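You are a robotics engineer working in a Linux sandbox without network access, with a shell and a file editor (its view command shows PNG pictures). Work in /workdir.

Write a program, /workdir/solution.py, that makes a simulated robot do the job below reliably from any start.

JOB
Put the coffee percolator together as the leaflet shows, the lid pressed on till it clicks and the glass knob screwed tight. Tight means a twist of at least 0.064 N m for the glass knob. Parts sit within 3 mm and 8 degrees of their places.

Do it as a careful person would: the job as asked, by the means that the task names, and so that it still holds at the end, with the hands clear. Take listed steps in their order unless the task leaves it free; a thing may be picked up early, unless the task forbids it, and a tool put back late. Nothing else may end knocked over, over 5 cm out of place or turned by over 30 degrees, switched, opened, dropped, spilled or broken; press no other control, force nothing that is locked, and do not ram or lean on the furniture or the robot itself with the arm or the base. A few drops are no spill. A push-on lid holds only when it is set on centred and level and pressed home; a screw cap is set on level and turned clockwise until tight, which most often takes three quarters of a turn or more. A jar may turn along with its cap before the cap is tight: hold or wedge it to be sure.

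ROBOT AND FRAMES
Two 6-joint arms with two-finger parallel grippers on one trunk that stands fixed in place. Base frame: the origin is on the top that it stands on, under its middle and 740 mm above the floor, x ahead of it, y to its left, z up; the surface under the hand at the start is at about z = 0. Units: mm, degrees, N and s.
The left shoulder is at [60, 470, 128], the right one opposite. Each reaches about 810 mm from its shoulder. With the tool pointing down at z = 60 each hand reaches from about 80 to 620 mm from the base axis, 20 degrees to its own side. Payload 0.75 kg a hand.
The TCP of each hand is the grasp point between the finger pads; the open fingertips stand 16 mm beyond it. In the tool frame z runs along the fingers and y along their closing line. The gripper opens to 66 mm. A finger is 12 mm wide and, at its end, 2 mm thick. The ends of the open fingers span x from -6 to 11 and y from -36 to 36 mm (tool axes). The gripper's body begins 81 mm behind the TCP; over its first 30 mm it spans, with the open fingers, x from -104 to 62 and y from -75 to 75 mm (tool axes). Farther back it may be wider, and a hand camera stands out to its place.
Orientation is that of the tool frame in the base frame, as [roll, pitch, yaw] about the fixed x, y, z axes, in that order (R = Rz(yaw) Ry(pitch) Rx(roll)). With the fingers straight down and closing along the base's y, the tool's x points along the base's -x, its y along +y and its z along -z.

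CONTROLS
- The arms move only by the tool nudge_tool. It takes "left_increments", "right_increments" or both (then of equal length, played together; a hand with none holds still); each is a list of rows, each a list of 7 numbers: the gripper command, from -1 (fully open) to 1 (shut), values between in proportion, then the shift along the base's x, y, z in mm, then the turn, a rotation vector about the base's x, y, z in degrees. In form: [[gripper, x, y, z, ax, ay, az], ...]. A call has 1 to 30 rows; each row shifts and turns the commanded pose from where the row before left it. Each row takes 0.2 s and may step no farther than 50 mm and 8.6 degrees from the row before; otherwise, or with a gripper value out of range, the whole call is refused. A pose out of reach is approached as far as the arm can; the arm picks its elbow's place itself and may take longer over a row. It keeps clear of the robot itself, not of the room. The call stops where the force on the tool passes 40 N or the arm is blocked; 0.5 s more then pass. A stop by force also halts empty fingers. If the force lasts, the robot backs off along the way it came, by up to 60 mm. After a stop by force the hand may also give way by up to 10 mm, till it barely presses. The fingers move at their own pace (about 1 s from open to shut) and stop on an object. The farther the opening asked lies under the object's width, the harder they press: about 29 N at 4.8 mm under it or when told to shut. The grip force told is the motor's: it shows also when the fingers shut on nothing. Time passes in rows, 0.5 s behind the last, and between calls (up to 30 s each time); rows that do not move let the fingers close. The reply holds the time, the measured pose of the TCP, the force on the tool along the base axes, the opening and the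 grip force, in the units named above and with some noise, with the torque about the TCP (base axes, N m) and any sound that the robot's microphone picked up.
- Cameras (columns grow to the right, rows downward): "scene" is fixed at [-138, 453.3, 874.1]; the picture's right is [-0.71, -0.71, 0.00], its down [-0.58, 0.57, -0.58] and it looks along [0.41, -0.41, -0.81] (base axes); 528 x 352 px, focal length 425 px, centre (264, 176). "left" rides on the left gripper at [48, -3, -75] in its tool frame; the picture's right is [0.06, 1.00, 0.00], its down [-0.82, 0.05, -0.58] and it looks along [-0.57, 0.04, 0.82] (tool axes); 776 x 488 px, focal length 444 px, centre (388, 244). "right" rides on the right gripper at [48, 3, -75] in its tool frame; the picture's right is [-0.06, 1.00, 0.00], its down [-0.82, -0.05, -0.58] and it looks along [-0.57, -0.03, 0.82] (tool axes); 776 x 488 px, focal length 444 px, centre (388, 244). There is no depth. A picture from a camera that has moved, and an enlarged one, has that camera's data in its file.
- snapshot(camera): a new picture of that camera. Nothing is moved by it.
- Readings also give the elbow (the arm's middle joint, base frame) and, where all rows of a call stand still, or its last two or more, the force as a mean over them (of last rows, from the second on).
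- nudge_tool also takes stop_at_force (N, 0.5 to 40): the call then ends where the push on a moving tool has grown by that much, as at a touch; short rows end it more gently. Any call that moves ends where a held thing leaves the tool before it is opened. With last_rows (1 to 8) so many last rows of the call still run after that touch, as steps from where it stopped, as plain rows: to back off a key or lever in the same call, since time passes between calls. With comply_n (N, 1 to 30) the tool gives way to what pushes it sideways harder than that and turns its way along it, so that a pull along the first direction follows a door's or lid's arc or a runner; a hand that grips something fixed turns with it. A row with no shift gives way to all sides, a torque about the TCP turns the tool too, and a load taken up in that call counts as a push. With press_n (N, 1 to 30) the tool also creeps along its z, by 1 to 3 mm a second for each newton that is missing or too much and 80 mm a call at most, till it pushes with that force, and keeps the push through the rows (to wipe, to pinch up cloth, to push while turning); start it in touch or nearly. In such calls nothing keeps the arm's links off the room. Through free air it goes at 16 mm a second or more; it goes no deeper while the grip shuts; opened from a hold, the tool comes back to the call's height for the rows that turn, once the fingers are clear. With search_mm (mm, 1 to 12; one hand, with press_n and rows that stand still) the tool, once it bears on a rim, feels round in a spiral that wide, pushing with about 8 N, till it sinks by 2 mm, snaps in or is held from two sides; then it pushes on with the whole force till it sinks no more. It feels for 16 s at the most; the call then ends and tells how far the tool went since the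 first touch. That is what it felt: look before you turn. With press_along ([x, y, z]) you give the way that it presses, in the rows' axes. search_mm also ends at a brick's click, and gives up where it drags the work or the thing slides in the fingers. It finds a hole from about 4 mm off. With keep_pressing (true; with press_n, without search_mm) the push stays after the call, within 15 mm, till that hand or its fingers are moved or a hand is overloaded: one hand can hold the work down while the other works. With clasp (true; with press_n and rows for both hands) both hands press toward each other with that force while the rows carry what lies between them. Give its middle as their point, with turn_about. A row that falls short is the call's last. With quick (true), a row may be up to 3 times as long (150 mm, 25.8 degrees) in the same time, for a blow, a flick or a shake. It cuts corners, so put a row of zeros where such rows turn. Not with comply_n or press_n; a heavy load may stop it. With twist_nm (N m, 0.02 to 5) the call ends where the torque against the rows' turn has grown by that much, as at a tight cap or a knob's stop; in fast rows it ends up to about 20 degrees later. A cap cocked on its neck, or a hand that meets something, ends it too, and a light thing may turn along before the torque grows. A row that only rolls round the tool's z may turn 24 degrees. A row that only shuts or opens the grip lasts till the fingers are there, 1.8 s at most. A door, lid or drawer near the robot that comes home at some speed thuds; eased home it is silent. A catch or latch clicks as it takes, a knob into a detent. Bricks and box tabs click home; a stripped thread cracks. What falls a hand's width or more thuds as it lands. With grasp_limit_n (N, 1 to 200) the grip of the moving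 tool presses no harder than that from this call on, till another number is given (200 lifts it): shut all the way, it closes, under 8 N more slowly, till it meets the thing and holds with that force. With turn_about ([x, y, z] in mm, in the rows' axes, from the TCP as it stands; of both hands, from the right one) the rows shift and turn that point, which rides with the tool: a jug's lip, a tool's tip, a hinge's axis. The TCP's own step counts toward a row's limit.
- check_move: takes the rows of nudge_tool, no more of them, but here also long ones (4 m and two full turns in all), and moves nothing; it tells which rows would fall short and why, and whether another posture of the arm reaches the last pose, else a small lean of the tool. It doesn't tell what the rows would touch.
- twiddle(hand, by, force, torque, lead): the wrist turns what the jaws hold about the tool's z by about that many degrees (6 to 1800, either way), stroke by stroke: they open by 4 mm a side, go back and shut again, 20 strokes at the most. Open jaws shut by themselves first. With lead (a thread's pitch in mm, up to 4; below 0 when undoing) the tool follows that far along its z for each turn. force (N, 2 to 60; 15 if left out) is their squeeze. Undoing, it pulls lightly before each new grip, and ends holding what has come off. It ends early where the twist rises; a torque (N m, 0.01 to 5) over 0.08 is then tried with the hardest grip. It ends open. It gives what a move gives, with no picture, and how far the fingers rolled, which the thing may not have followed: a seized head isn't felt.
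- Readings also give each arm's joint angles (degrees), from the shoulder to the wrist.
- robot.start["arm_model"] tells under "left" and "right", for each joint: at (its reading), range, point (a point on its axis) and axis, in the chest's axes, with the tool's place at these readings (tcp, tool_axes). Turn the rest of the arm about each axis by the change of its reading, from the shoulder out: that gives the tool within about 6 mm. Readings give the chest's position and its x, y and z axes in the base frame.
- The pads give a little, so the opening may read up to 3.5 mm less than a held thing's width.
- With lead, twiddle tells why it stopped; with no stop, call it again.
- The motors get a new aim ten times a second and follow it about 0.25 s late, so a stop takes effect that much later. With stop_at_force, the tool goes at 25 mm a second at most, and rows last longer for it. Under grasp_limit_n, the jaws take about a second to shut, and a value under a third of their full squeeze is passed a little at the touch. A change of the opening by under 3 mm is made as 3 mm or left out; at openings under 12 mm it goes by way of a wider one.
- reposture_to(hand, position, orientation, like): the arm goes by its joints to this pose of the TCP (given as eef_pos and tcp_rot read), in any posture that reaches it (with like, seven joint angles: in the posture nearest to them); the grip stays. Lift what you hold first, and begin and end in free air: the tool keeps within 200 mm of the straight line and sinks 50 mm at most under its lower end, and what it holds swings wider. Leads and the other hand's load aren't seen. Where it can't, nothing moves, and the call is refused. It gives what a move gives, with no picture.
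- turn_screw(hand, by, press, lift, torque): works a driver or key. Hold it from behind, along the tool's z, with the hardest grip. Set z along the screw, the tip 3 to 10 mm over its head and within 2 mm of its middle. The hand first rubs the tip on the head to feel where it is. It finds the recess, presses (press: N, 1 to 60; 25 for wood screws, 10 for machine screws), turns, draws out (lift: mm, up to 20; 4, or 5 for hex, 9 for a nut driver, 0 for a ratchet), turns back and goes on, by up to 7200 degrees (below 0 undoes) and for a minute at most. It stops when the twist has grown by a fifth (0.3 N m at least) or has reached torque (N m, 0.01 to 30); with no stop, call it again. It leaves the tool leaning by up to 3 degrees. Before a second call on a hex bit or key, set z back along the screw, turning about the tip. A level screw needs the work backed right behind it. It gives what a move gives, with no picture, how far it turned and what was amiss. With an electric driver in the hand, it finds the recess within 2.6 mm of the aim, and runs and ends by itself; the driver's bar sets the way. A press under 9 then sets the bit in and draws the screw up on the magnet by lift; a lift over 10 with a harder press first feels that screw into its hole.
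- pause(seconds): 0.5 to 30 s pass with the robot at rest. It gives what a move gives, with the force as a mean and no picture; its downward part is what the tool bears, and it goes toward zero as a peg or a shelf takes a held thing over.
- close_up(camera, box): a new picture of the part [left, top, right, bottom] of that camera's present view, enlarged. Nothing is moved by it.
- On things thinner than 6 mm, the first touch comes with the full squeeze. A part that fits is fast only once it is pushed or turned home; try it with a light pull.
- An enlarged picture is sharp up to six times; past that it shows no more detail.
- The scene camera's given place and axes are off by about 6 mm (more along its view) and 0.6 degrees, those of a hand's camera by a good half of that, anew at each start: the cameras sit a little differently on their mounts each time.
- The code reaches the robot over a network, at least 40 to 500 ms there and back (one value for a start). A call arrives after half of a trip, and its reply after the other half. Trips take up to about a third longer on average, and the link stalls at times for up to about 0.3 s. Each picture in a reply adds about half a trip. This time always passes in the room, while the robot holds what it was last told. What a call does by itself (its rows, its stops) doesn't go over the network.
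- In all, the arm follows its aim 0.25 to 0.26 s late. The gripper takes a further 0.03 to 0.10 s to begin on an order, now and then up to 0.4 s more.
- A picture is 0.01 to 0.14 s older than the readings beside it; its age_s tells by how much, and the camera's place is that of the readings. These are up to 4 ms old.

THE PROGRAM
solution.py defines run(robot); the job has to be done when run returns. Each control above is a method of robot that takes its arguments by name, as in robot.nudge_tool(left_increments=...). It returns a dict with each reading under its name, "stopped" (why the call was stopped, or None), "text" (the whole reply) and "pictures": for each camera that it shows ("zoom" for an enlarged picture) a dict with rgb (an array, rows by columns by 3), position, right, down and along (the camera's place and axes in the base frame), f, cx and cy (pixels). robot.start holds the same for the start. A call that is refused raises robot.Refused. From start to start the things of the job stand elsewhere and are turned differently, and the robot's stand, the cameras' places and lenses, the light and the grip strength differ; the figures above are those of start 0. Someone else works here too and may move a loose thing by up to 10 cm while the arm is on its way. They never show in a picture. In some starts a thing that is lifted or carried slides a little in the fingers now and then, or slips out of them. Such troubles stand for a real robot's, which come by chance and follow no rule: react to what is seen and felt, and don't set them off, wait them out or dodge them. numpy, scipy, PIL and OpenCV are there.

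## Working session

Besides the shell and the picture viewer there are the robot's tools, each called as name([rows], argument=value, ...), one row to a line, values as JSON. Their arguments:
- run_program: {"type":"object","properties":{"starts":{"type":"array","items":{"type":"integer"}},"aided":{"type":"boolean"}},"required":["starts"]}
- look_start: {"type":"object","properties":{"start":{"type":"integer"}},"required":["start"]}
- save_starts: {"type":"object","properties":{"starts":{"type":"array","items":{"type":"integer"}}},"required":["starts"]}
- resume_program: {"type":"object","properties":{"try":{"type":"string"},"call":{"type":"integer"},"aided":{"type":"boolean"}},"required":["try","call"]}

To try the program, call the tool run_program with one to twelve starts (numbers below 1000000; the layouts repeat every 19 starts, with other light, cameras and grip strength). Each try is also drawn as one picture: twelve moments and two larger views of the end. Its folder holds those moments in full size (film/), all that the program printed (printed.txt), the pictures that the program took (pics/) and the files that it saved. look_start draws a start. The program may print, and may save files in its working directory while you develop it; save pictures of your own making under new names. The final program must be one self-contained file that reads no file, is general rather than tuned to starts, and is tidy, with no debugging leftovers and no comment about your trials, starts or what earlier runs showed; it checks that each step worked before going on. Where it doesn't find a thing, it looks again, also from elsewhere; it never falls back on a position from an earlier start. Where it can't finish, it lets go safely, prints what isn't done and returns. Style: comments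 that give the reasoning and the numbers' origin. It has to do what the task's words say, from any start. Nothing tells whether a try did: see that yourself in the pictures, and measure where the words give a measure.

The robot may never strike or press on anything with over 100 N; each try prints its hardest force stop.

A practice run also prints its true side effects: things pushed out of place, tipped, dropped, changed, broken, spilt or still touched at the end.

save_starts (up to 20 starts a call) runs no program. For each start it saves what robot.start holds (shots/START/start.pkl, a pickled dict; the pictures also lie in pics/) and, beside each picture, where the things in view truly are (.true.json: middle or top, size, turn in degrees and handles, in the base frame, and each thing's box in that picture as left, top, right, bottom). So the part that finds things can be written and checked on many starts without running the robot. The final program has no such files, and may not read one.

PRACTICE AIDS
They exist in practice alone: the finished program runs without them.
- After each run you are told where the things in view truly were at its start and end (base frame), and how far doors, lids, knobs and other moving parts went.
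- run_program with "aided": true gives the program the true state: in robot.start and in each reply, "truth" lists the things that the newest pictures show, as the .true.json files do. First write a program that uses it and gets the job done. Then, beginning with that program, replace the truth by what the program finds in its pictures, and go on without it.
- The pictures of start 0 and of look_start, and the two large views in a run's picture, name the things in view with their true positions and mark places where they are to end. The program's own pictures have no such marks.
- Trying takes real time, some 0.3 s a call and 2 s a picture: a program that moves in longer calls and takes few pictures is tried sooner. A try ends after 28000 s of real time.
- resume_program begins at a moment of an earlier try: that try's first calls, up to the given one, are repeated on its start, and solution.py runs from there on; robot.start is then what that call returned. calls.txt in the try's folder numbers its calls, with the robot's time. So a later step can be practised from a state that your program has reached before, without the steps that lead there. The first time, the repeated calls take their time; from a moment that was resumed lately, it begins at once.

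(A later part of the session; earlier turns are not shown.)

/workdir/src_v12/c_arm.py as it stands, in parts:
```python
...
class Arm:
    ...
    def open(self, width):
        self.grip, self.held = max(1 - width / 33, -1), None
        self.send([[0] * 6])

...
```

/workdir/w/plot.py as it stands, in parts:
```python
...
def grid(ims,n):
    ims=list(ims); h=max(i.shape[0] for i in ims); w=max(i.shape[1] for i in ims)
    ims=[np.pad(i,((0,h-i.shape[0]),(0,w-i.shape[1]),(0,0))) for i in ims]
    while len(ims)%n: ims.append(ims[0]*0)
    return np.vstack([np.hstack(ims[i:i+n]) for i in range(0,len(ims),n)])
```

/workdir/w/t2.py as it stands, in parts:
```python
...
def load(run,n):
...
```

run_program(starts=[159,160,161,162,163,164,165,166,167,168,169,170], aided=false)

```text
start 159: the program ran to its end; ended at 969 s after 560 calls; force stops 0; side effects: none; picture: runs/062_start159/film.png
truly, at the start (base frame, mm): percolator pot middle [208.0, -52.0, 68.0], turned -91.0 degrees; pump stem middle [330.0, 152.0, 73.0], turned -89.0 degrees; coil spring middle [162.0, 263.0, 13.0], turned -174.0 degrees; coffee basket middle [172.0, -238.0, 26.0], turned -90.0 degrees; mesh filter middle [167.0, 174.0, 13.0], turned -18.0 degrees; water spreader middle [278.0, 238.0, 15.0], turned -89.0 degrees; percolator lid middle [320.0, -254.0, 21.0], turned 2.0 degrees; glass knob middle [302.0, -388.0, 16.0], turned -109.0 degrees; pump tray middle [244.0, 200.0, 7.0], turned -89.0 degrees; basket tray middle [245.0, -270.0, 6.0], turned -90.0 degrees; percolator leaflet middle [530.0, -60.0, 133.0], turned -95.0 degrees
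truly, at the end (base frame, mm): percolator pot middle [206.0, -50.0, 68.0], turned -94.0 degrees; pump stem middle [207.0, -43.0, 72.0], turned 146.0 degrees; coffee basket middle [207.0, -44.0, 93.0], turned -148.0 degrees; water spreader middle [207.0, -44.0, 119.0], turned 124.0 degrees; percolator lid middle [207.0, -43.0, 143.0], turned 30.0 degrees; glass knob middle [207.0, -43.0, 169.0], turned -71.0 degrees; pump tray middle [244.0, 200.0, 7.0], turned -89.0 degrees; basket tray middle [245.0, -270.0, 6.0], turned -90.0 degrees
With the stem: the left arm was stopped: stopped in row 5 (left hand): the held thing left the tool; the commanded pose is now the measured one.
With the stem: the left arm was stopped: stopped in row 5 (left hand): the held thing left the tool; the commanded pose is now the measured one.
The percolator is put together, the lid clicked home and the knob tight.

start 160: the program ran to its end; ended at 736 s after 429 calls; force stops 0; side effects: none; picture: runs/062_start160/film.png
truly, at the start (base frame, mm): percolator pot middle [308.0, -41.0, 68.0], turned 50.0 degrees; pump stem middle [387.0, 159.0, 73.0], turned -93.0 degrees; coil spring middle [317.0, 167.0, 13.0], turned -150.0 degrees; coffee basket middle [197.0, -264.0, 26.0], turned -169.0 degrees; mesh filter middle [231.0, 248.0, 13.0], turned -93.0 degrees; water spreader middle [341.0, 249.0, 15.0], turned -93.0 degrees; percolator lid middle [338.0, -277.0, 21.0], turned -86.0 degrees; pump tray middle [304.0, 212.0, 7.0], turned -93.0 degrees; basket tray middle [276.0, -281.0, 6.0], turned -86.0 degrees; percolator leaflet middle [568.0, 57.0, 133.0], turned -91.0 degrees
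truly, at the end (base frame, mm): percolator pot middle [310.0, -35.0, 68.0], turned 47.0 degrees; pump stem middle [306.0, -41.0, 72.0], turned -117.0 degrees; coil spring middle [306.0, -41.0, 64.0], turned -65.0 degrees; coffee basket middle [305.0, -40.0, 93.0], turned 88.0 degrees; water spreader middle [305.0, -41.0, 119.0], turned 118.0 degrees; percolator lid middle [305.0, -40.0, 143.0], turned 160.0 degrees; glass knob middle [305.0, -40.0, 169.0], turned 98.0 degrees; basket tray middle [276.0, -281.0, 6.0], turned -86.0 degrees; pump tray middle [304.0, 212.0, 7.0], turned -93.0 degrees
The percolator is put together, the lid clicked home and the knob tight.

start 161: the program ran to its end; ended at 781 s after 454 calls; force stops 0; side effects: none; picture: runs/062_start161/film.png
truly, at the start (base frame, mm): percolator pot middle [170.0, 14.0, 68.0], turned -102.0 degrees; pump stem middle [348.0, 209.0, 73.0], turned -86.0 degrees; coil spring middle [300.0, 182.0, 13.0], turned -19.0 degrees; coffee basket middle [169.0, -204.0, 26.0], turned -88.0 degrees; mesh filter middle [192.0, 209.0, 13.0], turned 90.0 degrees; water spreader middle [292.0, 293.0, 15.0], turned -86.0 degrees; percolator lid middle [305.0, -231.0, 21.0], turned -88.0 degrees; glass knob middle [204.0, -306.0, 21.0], turned -61.0 degrees; pump tray middle [260.0, 253.0, 7.0], turned -86.0 degrees; percolator leaflet middle [530.0, 35.0, 133.0], turned -86.0 degrees; basket tray middle [243.0, -233.0, 6.0], turned -88.0 degrees
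truly, at the end (base frame, mm): percolator pot middle [170.0, 13.0, 68.0], turned -105.0 degrees; coffee basket middle [173.0, 19.0, 93.0], turned 173.0 degrees; water spreader middle [172.0, 19.0, 119.0], turned 97.0 degrees; percolator lid middle [172.0, 19.0, 143.0], turned -178.0 degrees; glass knob middle [172.0, 19.0, 169.0], turned -9.0 degrees; basket tray middle [243.0, -233.0, 6.0], turned -88.0 degrees; pump tray middle [260.0, 253.0, 7.0], turned -86.0 degrees
The percolator is put together, the lid clicked home and the knob tight.

start 162: the program ran to its end; ended at 735 s after 431 calls; force stops 0; side effects: none; picture: runs/062_start162/film.png
truly, at the start (base frame, mm): percolator pot middle [295.0, -48.0, 68.0], turned -130.0 degrees; pump stem middle [379.0, 138.0, 73.0], turned -97.0 degrees; coil spring middle [219.0, 277.0, 13.0], turned 2.0 degrees; coffee basket middle [232.0, -303.0, 26.0], turned -81.0 degrees; mesh filter middle [219.0, 174.0, 13.0], turned -35.0 degrees; water spreader middle [340.0, 232.0, 15.0], turned -97.0 degrees; percolator lid middle [370.0, -314.0, 21.0], turned -81.0 degrees; glass knob middle [271.0, -378.0, 21.0], turned 30.0 degrees; pump tray middle [301.0, 198.0, 7.0], turned -97.0 degrees; percolator leaflet middle [579.0, -33.0, 133.0], turned -89.0 degrees; basket tray middle [309.0, -323.0, 6.0], turned -81.0 degrees
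truly, at the end (base frame, mm): percolator pot middle [294.0, -42.0, 68.0], turned -137.0 degrees; pump stem middle [299.0, -38.0, 72.0], turned -123.0 degrees; coffee basket middle [299.0, -39.0, 93.0], turned 169.0 degrees; mesh filter middle [299.0, -38.0, 83.0], turned 61.0 degrees; water spreader middle [299.0, -38.0, 119.0], turned 172.0 degrees; percolator lid middle [299.0, -37.0, 143.0], turned -55.0 degrees; glass knob middle [299.0, -37.0, 169.0], turned 70.0 degrees; pump tray middle [301.0, 198.0, 7.0], turned -97.0 degrees; basket tray middle [309.0, -323.0, 6.0], turned -81.0 degrees
The percolator is put together, the lid clicked home and the knob tight.

start 163: the program ran to its end; ended at 757 s after 421 calls; force stops 0; side effects: none; picture: runs/062_start163/film.png
truly, at the start (base frame, mm): percolator pot middle [176.0, -34.0, 68.0], turned -51.0 degrees; pump stem middle [280.0, 140.0, 73.0], turned -90.0 degrees; coil spring middle [148.0, 134.0, 13.0], turned 119.0 degrees; coffee basket middle [122.0, -238.0, 26.0], turned -90.0 degrees; mesh filter middle [120.0, 222.0, 13.0], turned -90.0 degrees; water spreader middle [230.0, 228.0, 15.0], turned -90.0 degrees; percolator lid middle [261.0, -249.0, 21.0], turned -177.0 degrees; glass knob middle [196.0, -387.0, 16.0], turned 126.0 degrees; percolator leaflet middle [457.0, -16.0, 133.0], turned -88.0 degrees; pump tray middle [195.0, 190.0, 7.0], turned -90.0 degrees; basket tray middle [195.0, -270.0, 6.0], turned -90.0 degrees
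truly, at the end (base frame, mm): percolator pot middle [176.0, -33.0, 68.0], turned -51.0 degrees; pump stem middle [171.0, -29.0, 72.0], turned -109.0 degrees; coffee basket middle [171.0, -29.0, 93.0], turned -179.0 degrees; water spreader middle [172.0, -29.0, 119.0], turned -174.0 degrees; percolator lid middle [171.0, -28.0, 143.0], turned -149.0 degrees; glass knob middle [171.0, -28.0, 169.0], turned 150.0 degrees; pump tray middle [195.0, 190.0, 7.0], turned -90.0 degrees; basket tray middle [195.0, -270.0, 6.0], turned -90.0 degrees; percolator leaflet middle [457.0, -16.0, 133.0], turned -88.0 degrees
The percolator is put together, the lid clicked home and the knob tight.

start 164: the program ran to its end; ended at 824 s after 432 calls; force stops 0; side effects: none; picture: runs/062_start164/film.png
truly, at the start (base frame, mm): percolator pot middle [153.0, 17.0, 68.0], turned 98.0 degrees; pump stem middle [238.0, 189.0, 73.0], turned -92.0 degrees; coffee basket middle [67.0, -193.0, 26.0], turned -87.0 degrees; mesh filter middle [75.0, 286.0, 13.0], turned -126.0 degrees; water spreader middle [191.0, 278.0, 15.0], turned -92.0 degrees; percolator lid middle [212.0, -226.0, 21.0], turned -70.0 degrees; glass knob middle [57.0, -293.0, 21.0], turned 30.0 degrees; blender middle [390.0, 800.0, 260.0], turned -90.0 degrees; blender speed dial middle [297.0, 800.0, 270.0], turned to 0.0 degrees (shut 0.0, open 120.0); blender jug middle [390.0, 775.0, 438.0], turned -90.0 degrees; pump tray middle [155.0, 242.0, 7.0], turned -92.0 degrees; breakfast plate middle [145.0, 780.0, 196.0], turned 0.0 degrees; basket tray middle [142.0, -221.0, 6.0], turned -87.0 degrees
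truly, at the end (base frame, mm): percolator pot middle [154.0, 22.0, 68.0], turned 96.0 degrees; water spreader middle [155.0, 15.0, 119.0], turned 169.0 degrees; percolator lid middle [155.0, 15.0, 143.0], turned 8.0 degrees; glass knob middle [155.0, 15.0, 169.0], turned -7.0 degrees; basket tray middle [142.0, -221.0, 6.0], turned -87.0 degrees; pump tray middle [155.0, 242.0, 7.0], turned -92.0 degrees; percolator leaflet middle [424.0, 3.0, 133.0], turned -91.0 degrees
truly, parts that move: blender speed dial turns from 0 (shut) to 120 (open) degrees: 0 at the start, 0 to 0 on the way, 0 at the end
The percolator is put together, the lid clicked home and the knob tight.

start 165: the program ran to its end; ended at 785 s after 426 calls; force stops 0; side effects: none; picture: runs/062_start165/film.png
truly, at the start (base frame, mm): percolator pot middle [230.0, 22.0, 68.0], turned 26.0 degrees; pump stem middle [330.0, 190.0, 73.0], turned -90.0 degrees; coil spring middle [208.0, 198.0, 13.0], turned -76.0 degrees; coffee basket middle [160.0, -223.0, 26.0], turned 93.0 degrees; mesh filter middle [170.0, 272.0, 13.0], turned -90.0 degrees; water spreader middle [280.0, 278.0, 15.0], turned -90.0 degrees; percolator lid middle [306.0, -226.0, 21.0], turned -103.0 degrees; glass knob middle [283.0, -335.0, 18.0], turned -166.0 degrees; basket tray middle [245.0, -213.0, 6.0], turned -103.0 degrees; percolator leaflet middle [531.0, 76.0, 133.0], turned -86.0 degrees; pump tray middle [245.0, 240.0, 7.0], turned -90.0 degrees
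truly, at the end (base frame, mm): percolator pot middle [229.0, 26.0, 68.0], turned 21.0 degrees; pump stem middle [223.0, 22.0, 72.0], turned -118.0 degrees; coffee basket middle [223.0, 23.0, 93.0], turned -14.0 degrees; water spreader middle [223.0, 23.0, 119.0], turned -78.0 degrees; percolator lid middle [223.0, 23.0, 143.0], turned -81.0 degrees; glass knob middle [223.0, 23.0, 169.0], turned -47.0 degrees; pump tray middle [245.0, 240.0, 7.0], turned -90.0 degrees; basket tray middle [245.0, -213.0, 6.0], turned -103.0 degrees
The percolator is put together, the lid clicked home and the knob tight.

start 166: the program ran to its end; ended at 839 s after 487 calls; force stops 0; side effects: none; picture: runs/062_start166/film.png
truly, at the start (base frame, mm): percolator pot middle [210.0, -47.0, 68.0], turned -23.0 degrees; pump stem middle [283.0, 167.0, 73.0], turned -74.0 degrees; coil spring middle [119.0, 125.0, 13.0], turned -75.0 degrees; coffee basket middle [122.0, -238.0, 26.0], turned -90.0 degrees; mesh filter middle [92.0, 212.0, 13.0], turned 14.0 degrees; water spreader middle [211.0, 238.0, 15.0], turned -74.0 degrees; percolator lid middle [274.0, -252.0, 21.0], turned -10.0 degrees; percolator leaflet middle [466.0, -40.0, 133.0], turned -87.0 degrees; pump tray middle [188.0, 192.0, 7.0], turned -74.0 degrees; basket tray middle [195.0, -270.0, 6.0], turned -90.0 degrees
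truly, at the end (base frame, mm): percolator pot middle [206.0, -43.0, 68.0], turned -32.0 degrees; pump stem middle [201.0, -40.0, 72.0], turned -102.0 degrees; coffee basket middle [201.0, -39.0, 93.0], turned -14.0 degrees; water spreader middle [201.0, -39.0, 119.0], turned 125.0 degrees; percolator lid middle [200.0, -40.0, 143.0], turned 4.0 degrees; glass knob middle [200.0, -40.0, 169.0], turned -4.0 degrees; pump tray middle [188.0, 192.0, 7.0], turned -74.0 degrees; basket tray middle [195.0, -270.0, 6.0], turned -90.0 degrees; percolator leaflet middle [466.0, -40.0, 133.0], turned -87.0 degrees
With the filter: the filter is not where it was.
The percolator is put together, the lid clicked home and the knob tight.

start 167: the program ran to its end; ended at 818 s after 447 calls; force stops 0; side effects: none; picture: runs/062_start167/film.png
truly, at the start (base frame, mm): percolator pot middle [281.0, -35.0, 68.0], turned -119.0 degrees; pump stem middle [381.0, 167.0, 73.0], turned -87.0 degrees; coffee basket middle [238.0, -237.0, 26.0], turned -91.0 degrees; mesh filter middle [218.0, 241.0, 13.0], turned -87.0 degrees; water spreader middle [327.0, 253.0, 15.0], turned -87.0 degrees; percolator lid middle [372.0, -271.0, 21.0], turned -91.0 degrees; glass knob middle [378.0, -382.0, 18.0], turned -156.0 degrees; pump tray middle [294.0, 213.0, 7.0], turned -87.0 degrees; basket tray middle [310.0, -270.0, 6.0], turned -91.0 degrees; percolator leaflet middle [562.0, -78.0, 133.0], turned -89.0 degrees
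truly, at the end (base frame, mm): percolator pot middle [279.0, -31.0, 68.0], turned -127.0 degrees; pump stem middle [283.0, -24.0, 72.0], turned -118.0 degrees; coffee basket middle [283.0, -25.0, 93.0], turned 167.0 degrees; water spreader middle [283.0, -24.0, 119.0], turned 135.0 degrees; percolator lid middle [283.0, -25.0, 143.0], turned -67.0 degrees; glass knob middle [283.0, -25.0, 169.0], turned 26.0 degrees; pump tray middle [294.0, 213.0, 7.0], turned -87.0 degrees; basket tray middle [310.0, -270.0, 6.0], turned -91.0 degrees
The percolator is put together, the lid clicked home and the knob tight.

start 168: the program ran to its end; ended at 836 s after 476 calls; force stops 0; side effects: none; picture: runs/062_start168/film.png
truly, at the start (base frame, mm): percolator pot middle [227.0, 14.0, 68.0], turned -151.0 degrees; pump stem middle [326.0, 198.0, 73.0], turned -98.0 degrees; coil spring middle [158.0, 203.0, 13.0], turned -102.0 degrees; coffee basket middle [141.0, -232.0, 26.0], turned 32.0 degrees; mesh filter middle [178.0, 301.0, 13.0], turned -98.0 degrees; water spreader middle [288.0, 292.0, 15.0], turned -98.0 degrees; percolator lid middle [276.0, -214.0, 21.0], turned -91.0 degrees; glass knob middle [199.0, -339.0, 16.0], turned 34.0 degrees; pump tray middle [248.0, 259.0, 7.0], turned -98.0 degrees; percolator leaflet middle [535.0, 42.0, 133.0], turned -84.0 degrees; basket tray middle [214.0, -213.0, 6.0], turned -91.0 degrees
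truly, at the end (base frame, mm): percolator pot middle [226.0, 16.0, 68.0], turned -157.0 degrees; pump stem middle [233.0, 19.0, 72.0], turned -128.0 degrees; coffee basket middle [233.0, 19.0, 93.0], turned -67.0 degrees; water spreader middle [233.0, 19.0, 119.0], turned -90.0 degrees; percolator lid middle [232.0, 19.0, 143.0], turned 161.0 degrees; glass knob middle [232.0, 19.0, 169.0], turned 55.0 degrees; basket tray middle [214.0, -213.0, 6.0], turned -91.0 degrees; pump tray middle [248.0, 259.0, 7.0], turned -98.0 degrees
The percolator is put together, the lid clicked home and the knob tight.

start 169: the program ran to its end; ended at 1009 s after 521 calls; force stops 0; side effects: none; picture: runs/062_start169/film.png
truly, at the start (base frame, mm): percolator pot middle [255.0, 7.0, 68.0], turned -55.0 degrees; pump stem middle [333.0, 214.0, 73.0], turned -98.0 degrees; coffee basket middle [189.0, -199.0, 26.0], turned -90.0 degrees; mesh filter middle [187.0, 318.0, 13.0], turned -98.0 degrees; water spreader middle [296.0, 308.0, 15.0], turned -98.0 degrees; percolator lid middle [324.0, -233.0, 21.0], turned -90.0 degrees; glass knob middle [179.0, -306.0, 21.0], turned -162.0 degrees; pump tray middle [256.0, 276.0, 7.0], turned -98.0 degrees; percolator leaflet middle [529.0, -25.0, 133.0], turned -86.0 degrees; basket tray middle [262.0, -232.0, 6.0], turned -90.0 degrees
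truly, at the end (base frame, mm): percolator pot middle [255.0, 15.0, 68.0], turned -59.0 degrees; coffee basket middle [251.0, 20.0, 93.0], turned 3.0 degrees; water spreader middle [251.0, 20.0, 119.0], turned 103.0 degrees; percolator lid middle [252.0, 20.0, 143.0], turned -69.0 degrees; glass knob middle [252.0, 20.0, 169.0], turned -128.0 degrees; pump tray middle [256.0, 276.0, 7.0], turned -98.0 degrees; basket tray middle [262.0, -232.0, 6.0], turned -90.0 degrees
With the basket: the basket is not where it was.
With the knob: the hand stays 4 mm off the knob.
The percolator is put together, the lid clicked home and the knob tight.

start 170: the program ran to its end; ended at 810 s after 476 calls; force stops 0; side effects: none; picture: runs/062_start170/film.png
truly, at the start (base frame, mm): percolator pot middle [266.0, -58.0, 68.0], turned -20.0 degrees; pump stem middle [387.0, 179.0, 73.0], turned -96.0 degrees; coffee basket middle [198.0, -263.0, 26.0], turned 19.0 degrees; mesh filter middle [236.0, 254.0, 13.0], turned 69.0 degrees; water spreader middle [347.0, 272.0, 15.0], turned -96.0 degrees; percolator lid middle [353.0, -265.0, 21.0], turned 73.0 degrees; glass knob middle [329.0, -381.0, 18.0], turned -171.0 degrees; percolator leaflet middle [578.0, -59.0, 133.0], turned -91.0 degrees; basket tray middle [278.0, -267.0, 6.0], turned -93.0 degrees; pump tray middle [308.0, 238.0, 7.0], turned -96.0 degrees
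truly, at the end (base frame, mm): percolator pot middle [266.0, -56.0, 68.0], turned -26.0 degrees; pump stem middle [260.0, -54.0, 72.0], turned -131.0 degrees; coffee basket middle [260.0, -53.0, 93.0], turned -84.0 degrees; water spreader middle [260.0, -53.0, 119.0], turned 99.0 degrees; percolator lid middle [260.0, -54.0, 143.0], turned 97.0 degrees; glass knob middle [260.0, -54.0, 169.0], turned 13.0 degrees; basket tray middle [278.0, -267.0, 6.0], turned -93.0 degrees; pump tray middle [309.0, 238.0, 7.0], turned -96.0 degrees
The percolator is put together, the lid clicked home and the knob tight.
```

```bash
cd /workdir && cat w/insp.py && python3 w/insp.py 062
```

```text
import sys,cv2,glob,os,json,numpy as np
sys.path.insert(0,'/workdir/w')
rows=[]
for d in sorted(glob.glob('/workdir/runs/%s_*'%sys.argv[1]), key=lambda s:int(s.split('start')[1])):
    fs=sorted([f for f in os.listdir(d+'/pics') if f.endswith('zoom.json')], key=lambda f:int(f.split('_')[0]))
    js=[json.load(open(d+'/pics/'+f)) for f in fs]
    picks=[]
    for k in range(1,len(fs)):
        a,b=js[k-1],js[k]
        n=int(fs[k].split('_')[0])
        # the pot is shot with a ball of 68 mm from 180 mm
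        if n-int(fs[k-1].split('_')[0])==1 and 590<a['f']<720 and a['position'][2]>285 and a['along'][2]<-0.93:
            picks.append(fs[k].replace('json','png'))
    print(d,picks)
    ims=[]
    for f in [p for p in picks if cv2.imread(d+'/pics/'+p)[-40:,200:260].mean()>0][:7]:
        i=cv2.imread(d+'/pics/'+f); h,w=i.shape[:2]; i=cv2.resize(i[:, (w-h)//2:(w+h)//2],(112,112),interpolation=cv2.INTER_AREA)
        cv2.putText(i,d.split('start')[1]+':'+f.split('_')[0],(2,12),0,.4,(0,255,0),1); ims.append(i)
    ims+= [np.zeros((112,112,3),np.uint8)]*(7-len(ims))
    rows.append(np.hstack(ims))
if len(rows)%2: rows.append(rows[0]*0)
cv2.imwrite('/workdir/w/a.png',np.vstack([np.hstack(rows[k:k+2]) for k in range(0,len(rows),2)]))
/workdir/runs/062_start159 ['251_zoom.png', '268_zoom.png', '316_zoom.png', '372_zoom.png', '414_zoom.png', '458_zoom.png', '506_zoom.png']
/workdir/runs/062_start160 ['126_zoom.png', '129_zoom.png', '132_zoom.png', '135_zoom.png', '150_zoom.png', '192_zoom.png', '235_zoom.png', '278_zoom.png', '323_zoom.png', '374_zoom.png', '472_zoom.png']
/workdir/runs/062_start161 ['122_zoom.png', '137_zoom.png', '188_zoom.png', '234_zoom.png', '276_zoom.png', '322_zoom.png']
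/workdir/runs/062_start162 ['123_zoom.png', '126_zoom.png', '129_zoom.png', '132_zoom.png', '147_zoom.png', '198_zoom.png', '242_zoom.png', '282_zoom.png', '324_zoom.png', '374_zoom.png']
/workdir/runs/062_start163 ['124_zoom.png', '140_zoom.png', '183_zoom.png', '227_zoom.png', '276_zoom.png', '320_zoom.png']
/workdir/runs/062_start164 ['236_zoom.png', '281_zoom.png', '324_zoom.png']
/workdir/runs/062_start165 ['125_zoom.png', '141_zoom.png', '185_zoom.png', '229_zoom.png', '271_zoom.png', '315_zoom.png']
/workdir/runs/062_start166 ['124_zoom.png', '149_zoom.png', '194_zoom.png', '244_zoom.png', '334_zoom.png', '381_zoom.png', '431_zoom.png', '490_zoom.png', '532_zoom.png']
/workdir/runs/062_start167 ['131_zoom.png', '147_zoom.png', '196_zoom.png', '240_zoom.png', '289_zoom.png', '332_zoom.png']
/workdir/runs/062_start168 ['130_zoom.png', '147_zoom.png', '195_zoom.png', '249_zoom.png', '301_zoom.png', '346_zoom.png', '399_zoom.png', '445_zoom.png', '477_zoom.png', '519_zoom.png']
/workdir/runs/062_start169 ['126_zoom.png', '144_zoom.png', '194_zoom.png', '293_zoom.png', '339_zoom.png', '382_zoom.png']
/workdir/runs/062_start170 ['143_zoom.png', '193_zoom.png', '237_zoom.png', '283_zoom.png', '340_zoom.png', '388_zoom.png']
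```

View /workdir/w/a.png

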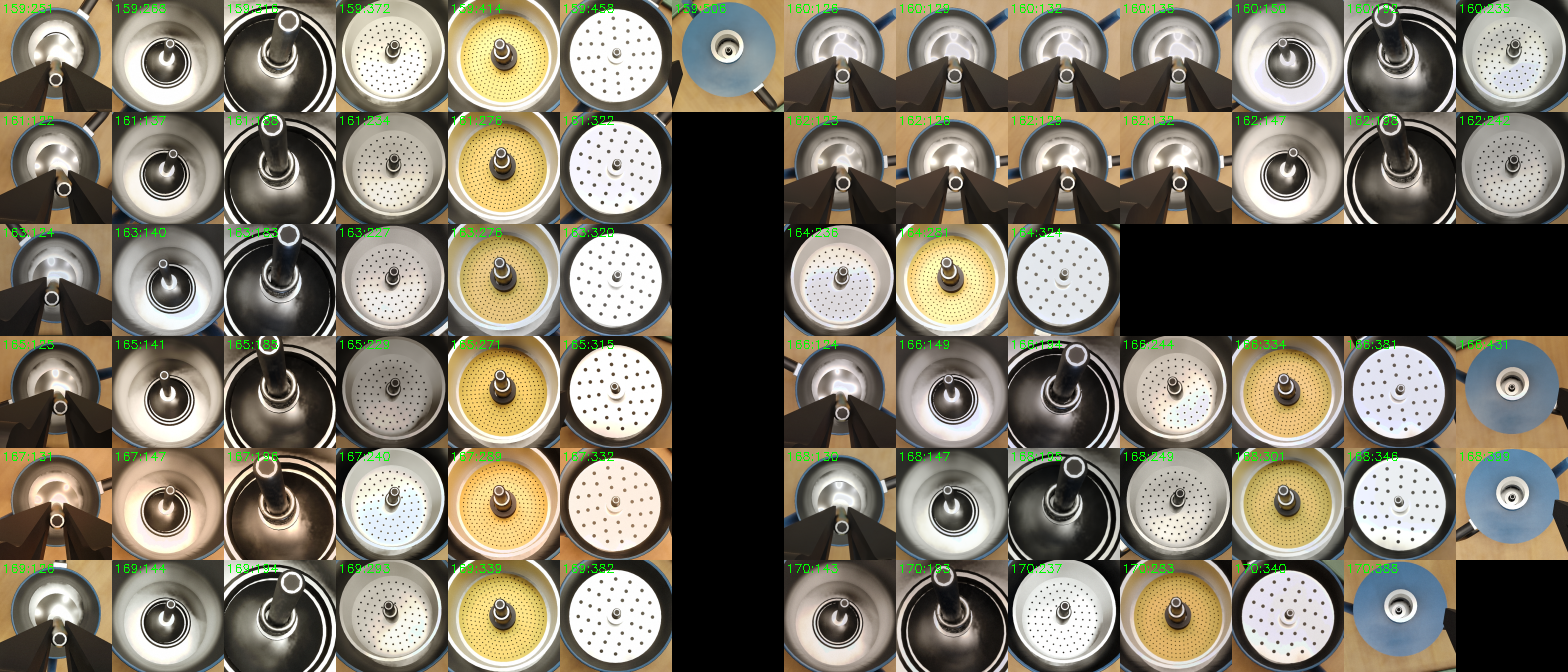

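View /workdir/runs/062_start169/film.png

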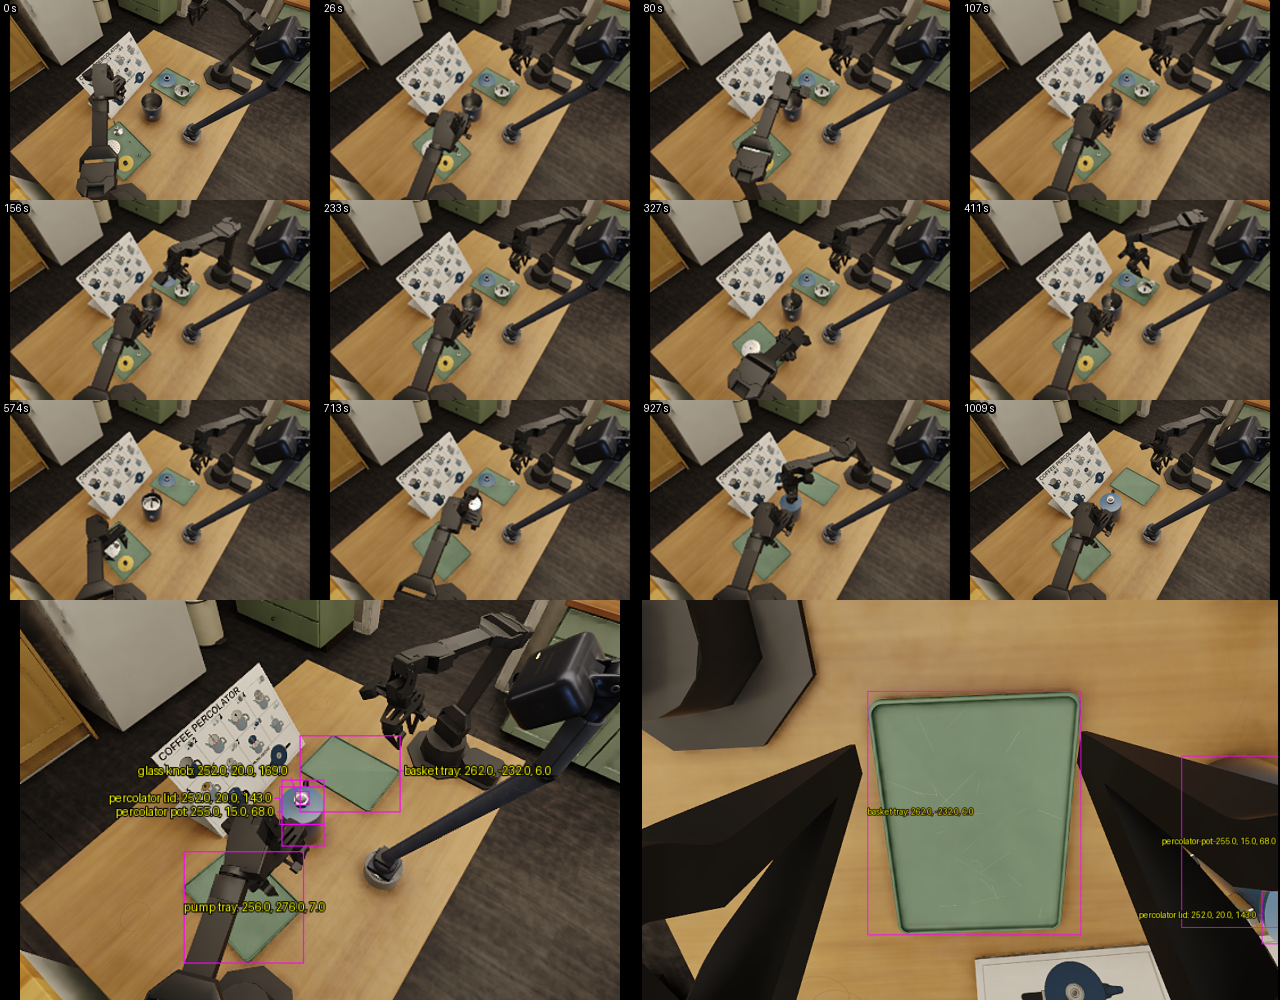

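```bash
cd /workdir && python3 - <<'EOF'
import sys,cv2,os,json; sys.path.insert(0,'w'); sys.dont_write_bytecode=True
from plot import grid
def zs(s,a,b): return sorted([int(f.split('_')[0]) for f in os.listdir(f'runs/062_start{s}/pics') if f.endswith('zoom.png') and a<=int(f.split('_')[0])<=b])
print(zs(164,170,200), zs(169,425,560))
for n in zs(169,425,560): print(n, json.load(open(f'runs/062_start169/pics/{n:03d}_zoom.json'))['position'])
L=[(160,278),(162,282)]+[(164,n) for n in zs(164,180,195)[-2:]]+[(169,n) for n in zs(169,432,560)[:12]]
ims=[]
for s,n in L:
    i=cv2.resize(cv2.imread(f'runs/062_start{s}/pics/{n:03d}_zoom.png'),(388,244),interpolation=cv2.INTER_AREA); cv2.putText(i,f'{s}:{n}',(4,16),0,.55,(0,255,0),2); ims.append(i)
cv2.imwrite('w/b.png',grid(ims,4))
EOF
```

```text
[171, 173, 181, 182, 185, 193, 194, 199] [425, 426, 429, 441, 442, 447, 451, 457, 470, 471, 479, 480, 483, 484, 504, 505, 511, 517, 529, 530, 534, 539]
425 [250.0, 37.1, 251.2]
426 [250.0, 37.1, 251.2]
429 [250.3, 39.5, 243.5]
441 [227.5, -14.5, 330.8]
442 [227.5, -14.5, 330.8]
447 [141.0, -313.6, 242.4]
451 [140.1, -312.9, 141.9]
457 [139.2, -313.6, 104.0]
470 [281.7, 57.6, 272.5]
471 [281.7, 57.6, 272.5]
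479 [282.0, 57.6, 271.7]
480 [282.0, 57.6, 271.7]
483 [282.5, 59.7, 262.0]
484 [282.5, 59.7, 262.0]
504 [232.0, -10.3, 340.2]
505 [232.0, -10.3, 340.2]
511 [279.4, 58.0, 289.9]
517 [280.9, 57.3, 253.3]
529 [233.0, -6.8, 343.9]
530 [233.0, -6.8, 343.9]
534 [279.3, 57.5, 288.3]
539 [279.9, 58.5, 256.1]
```

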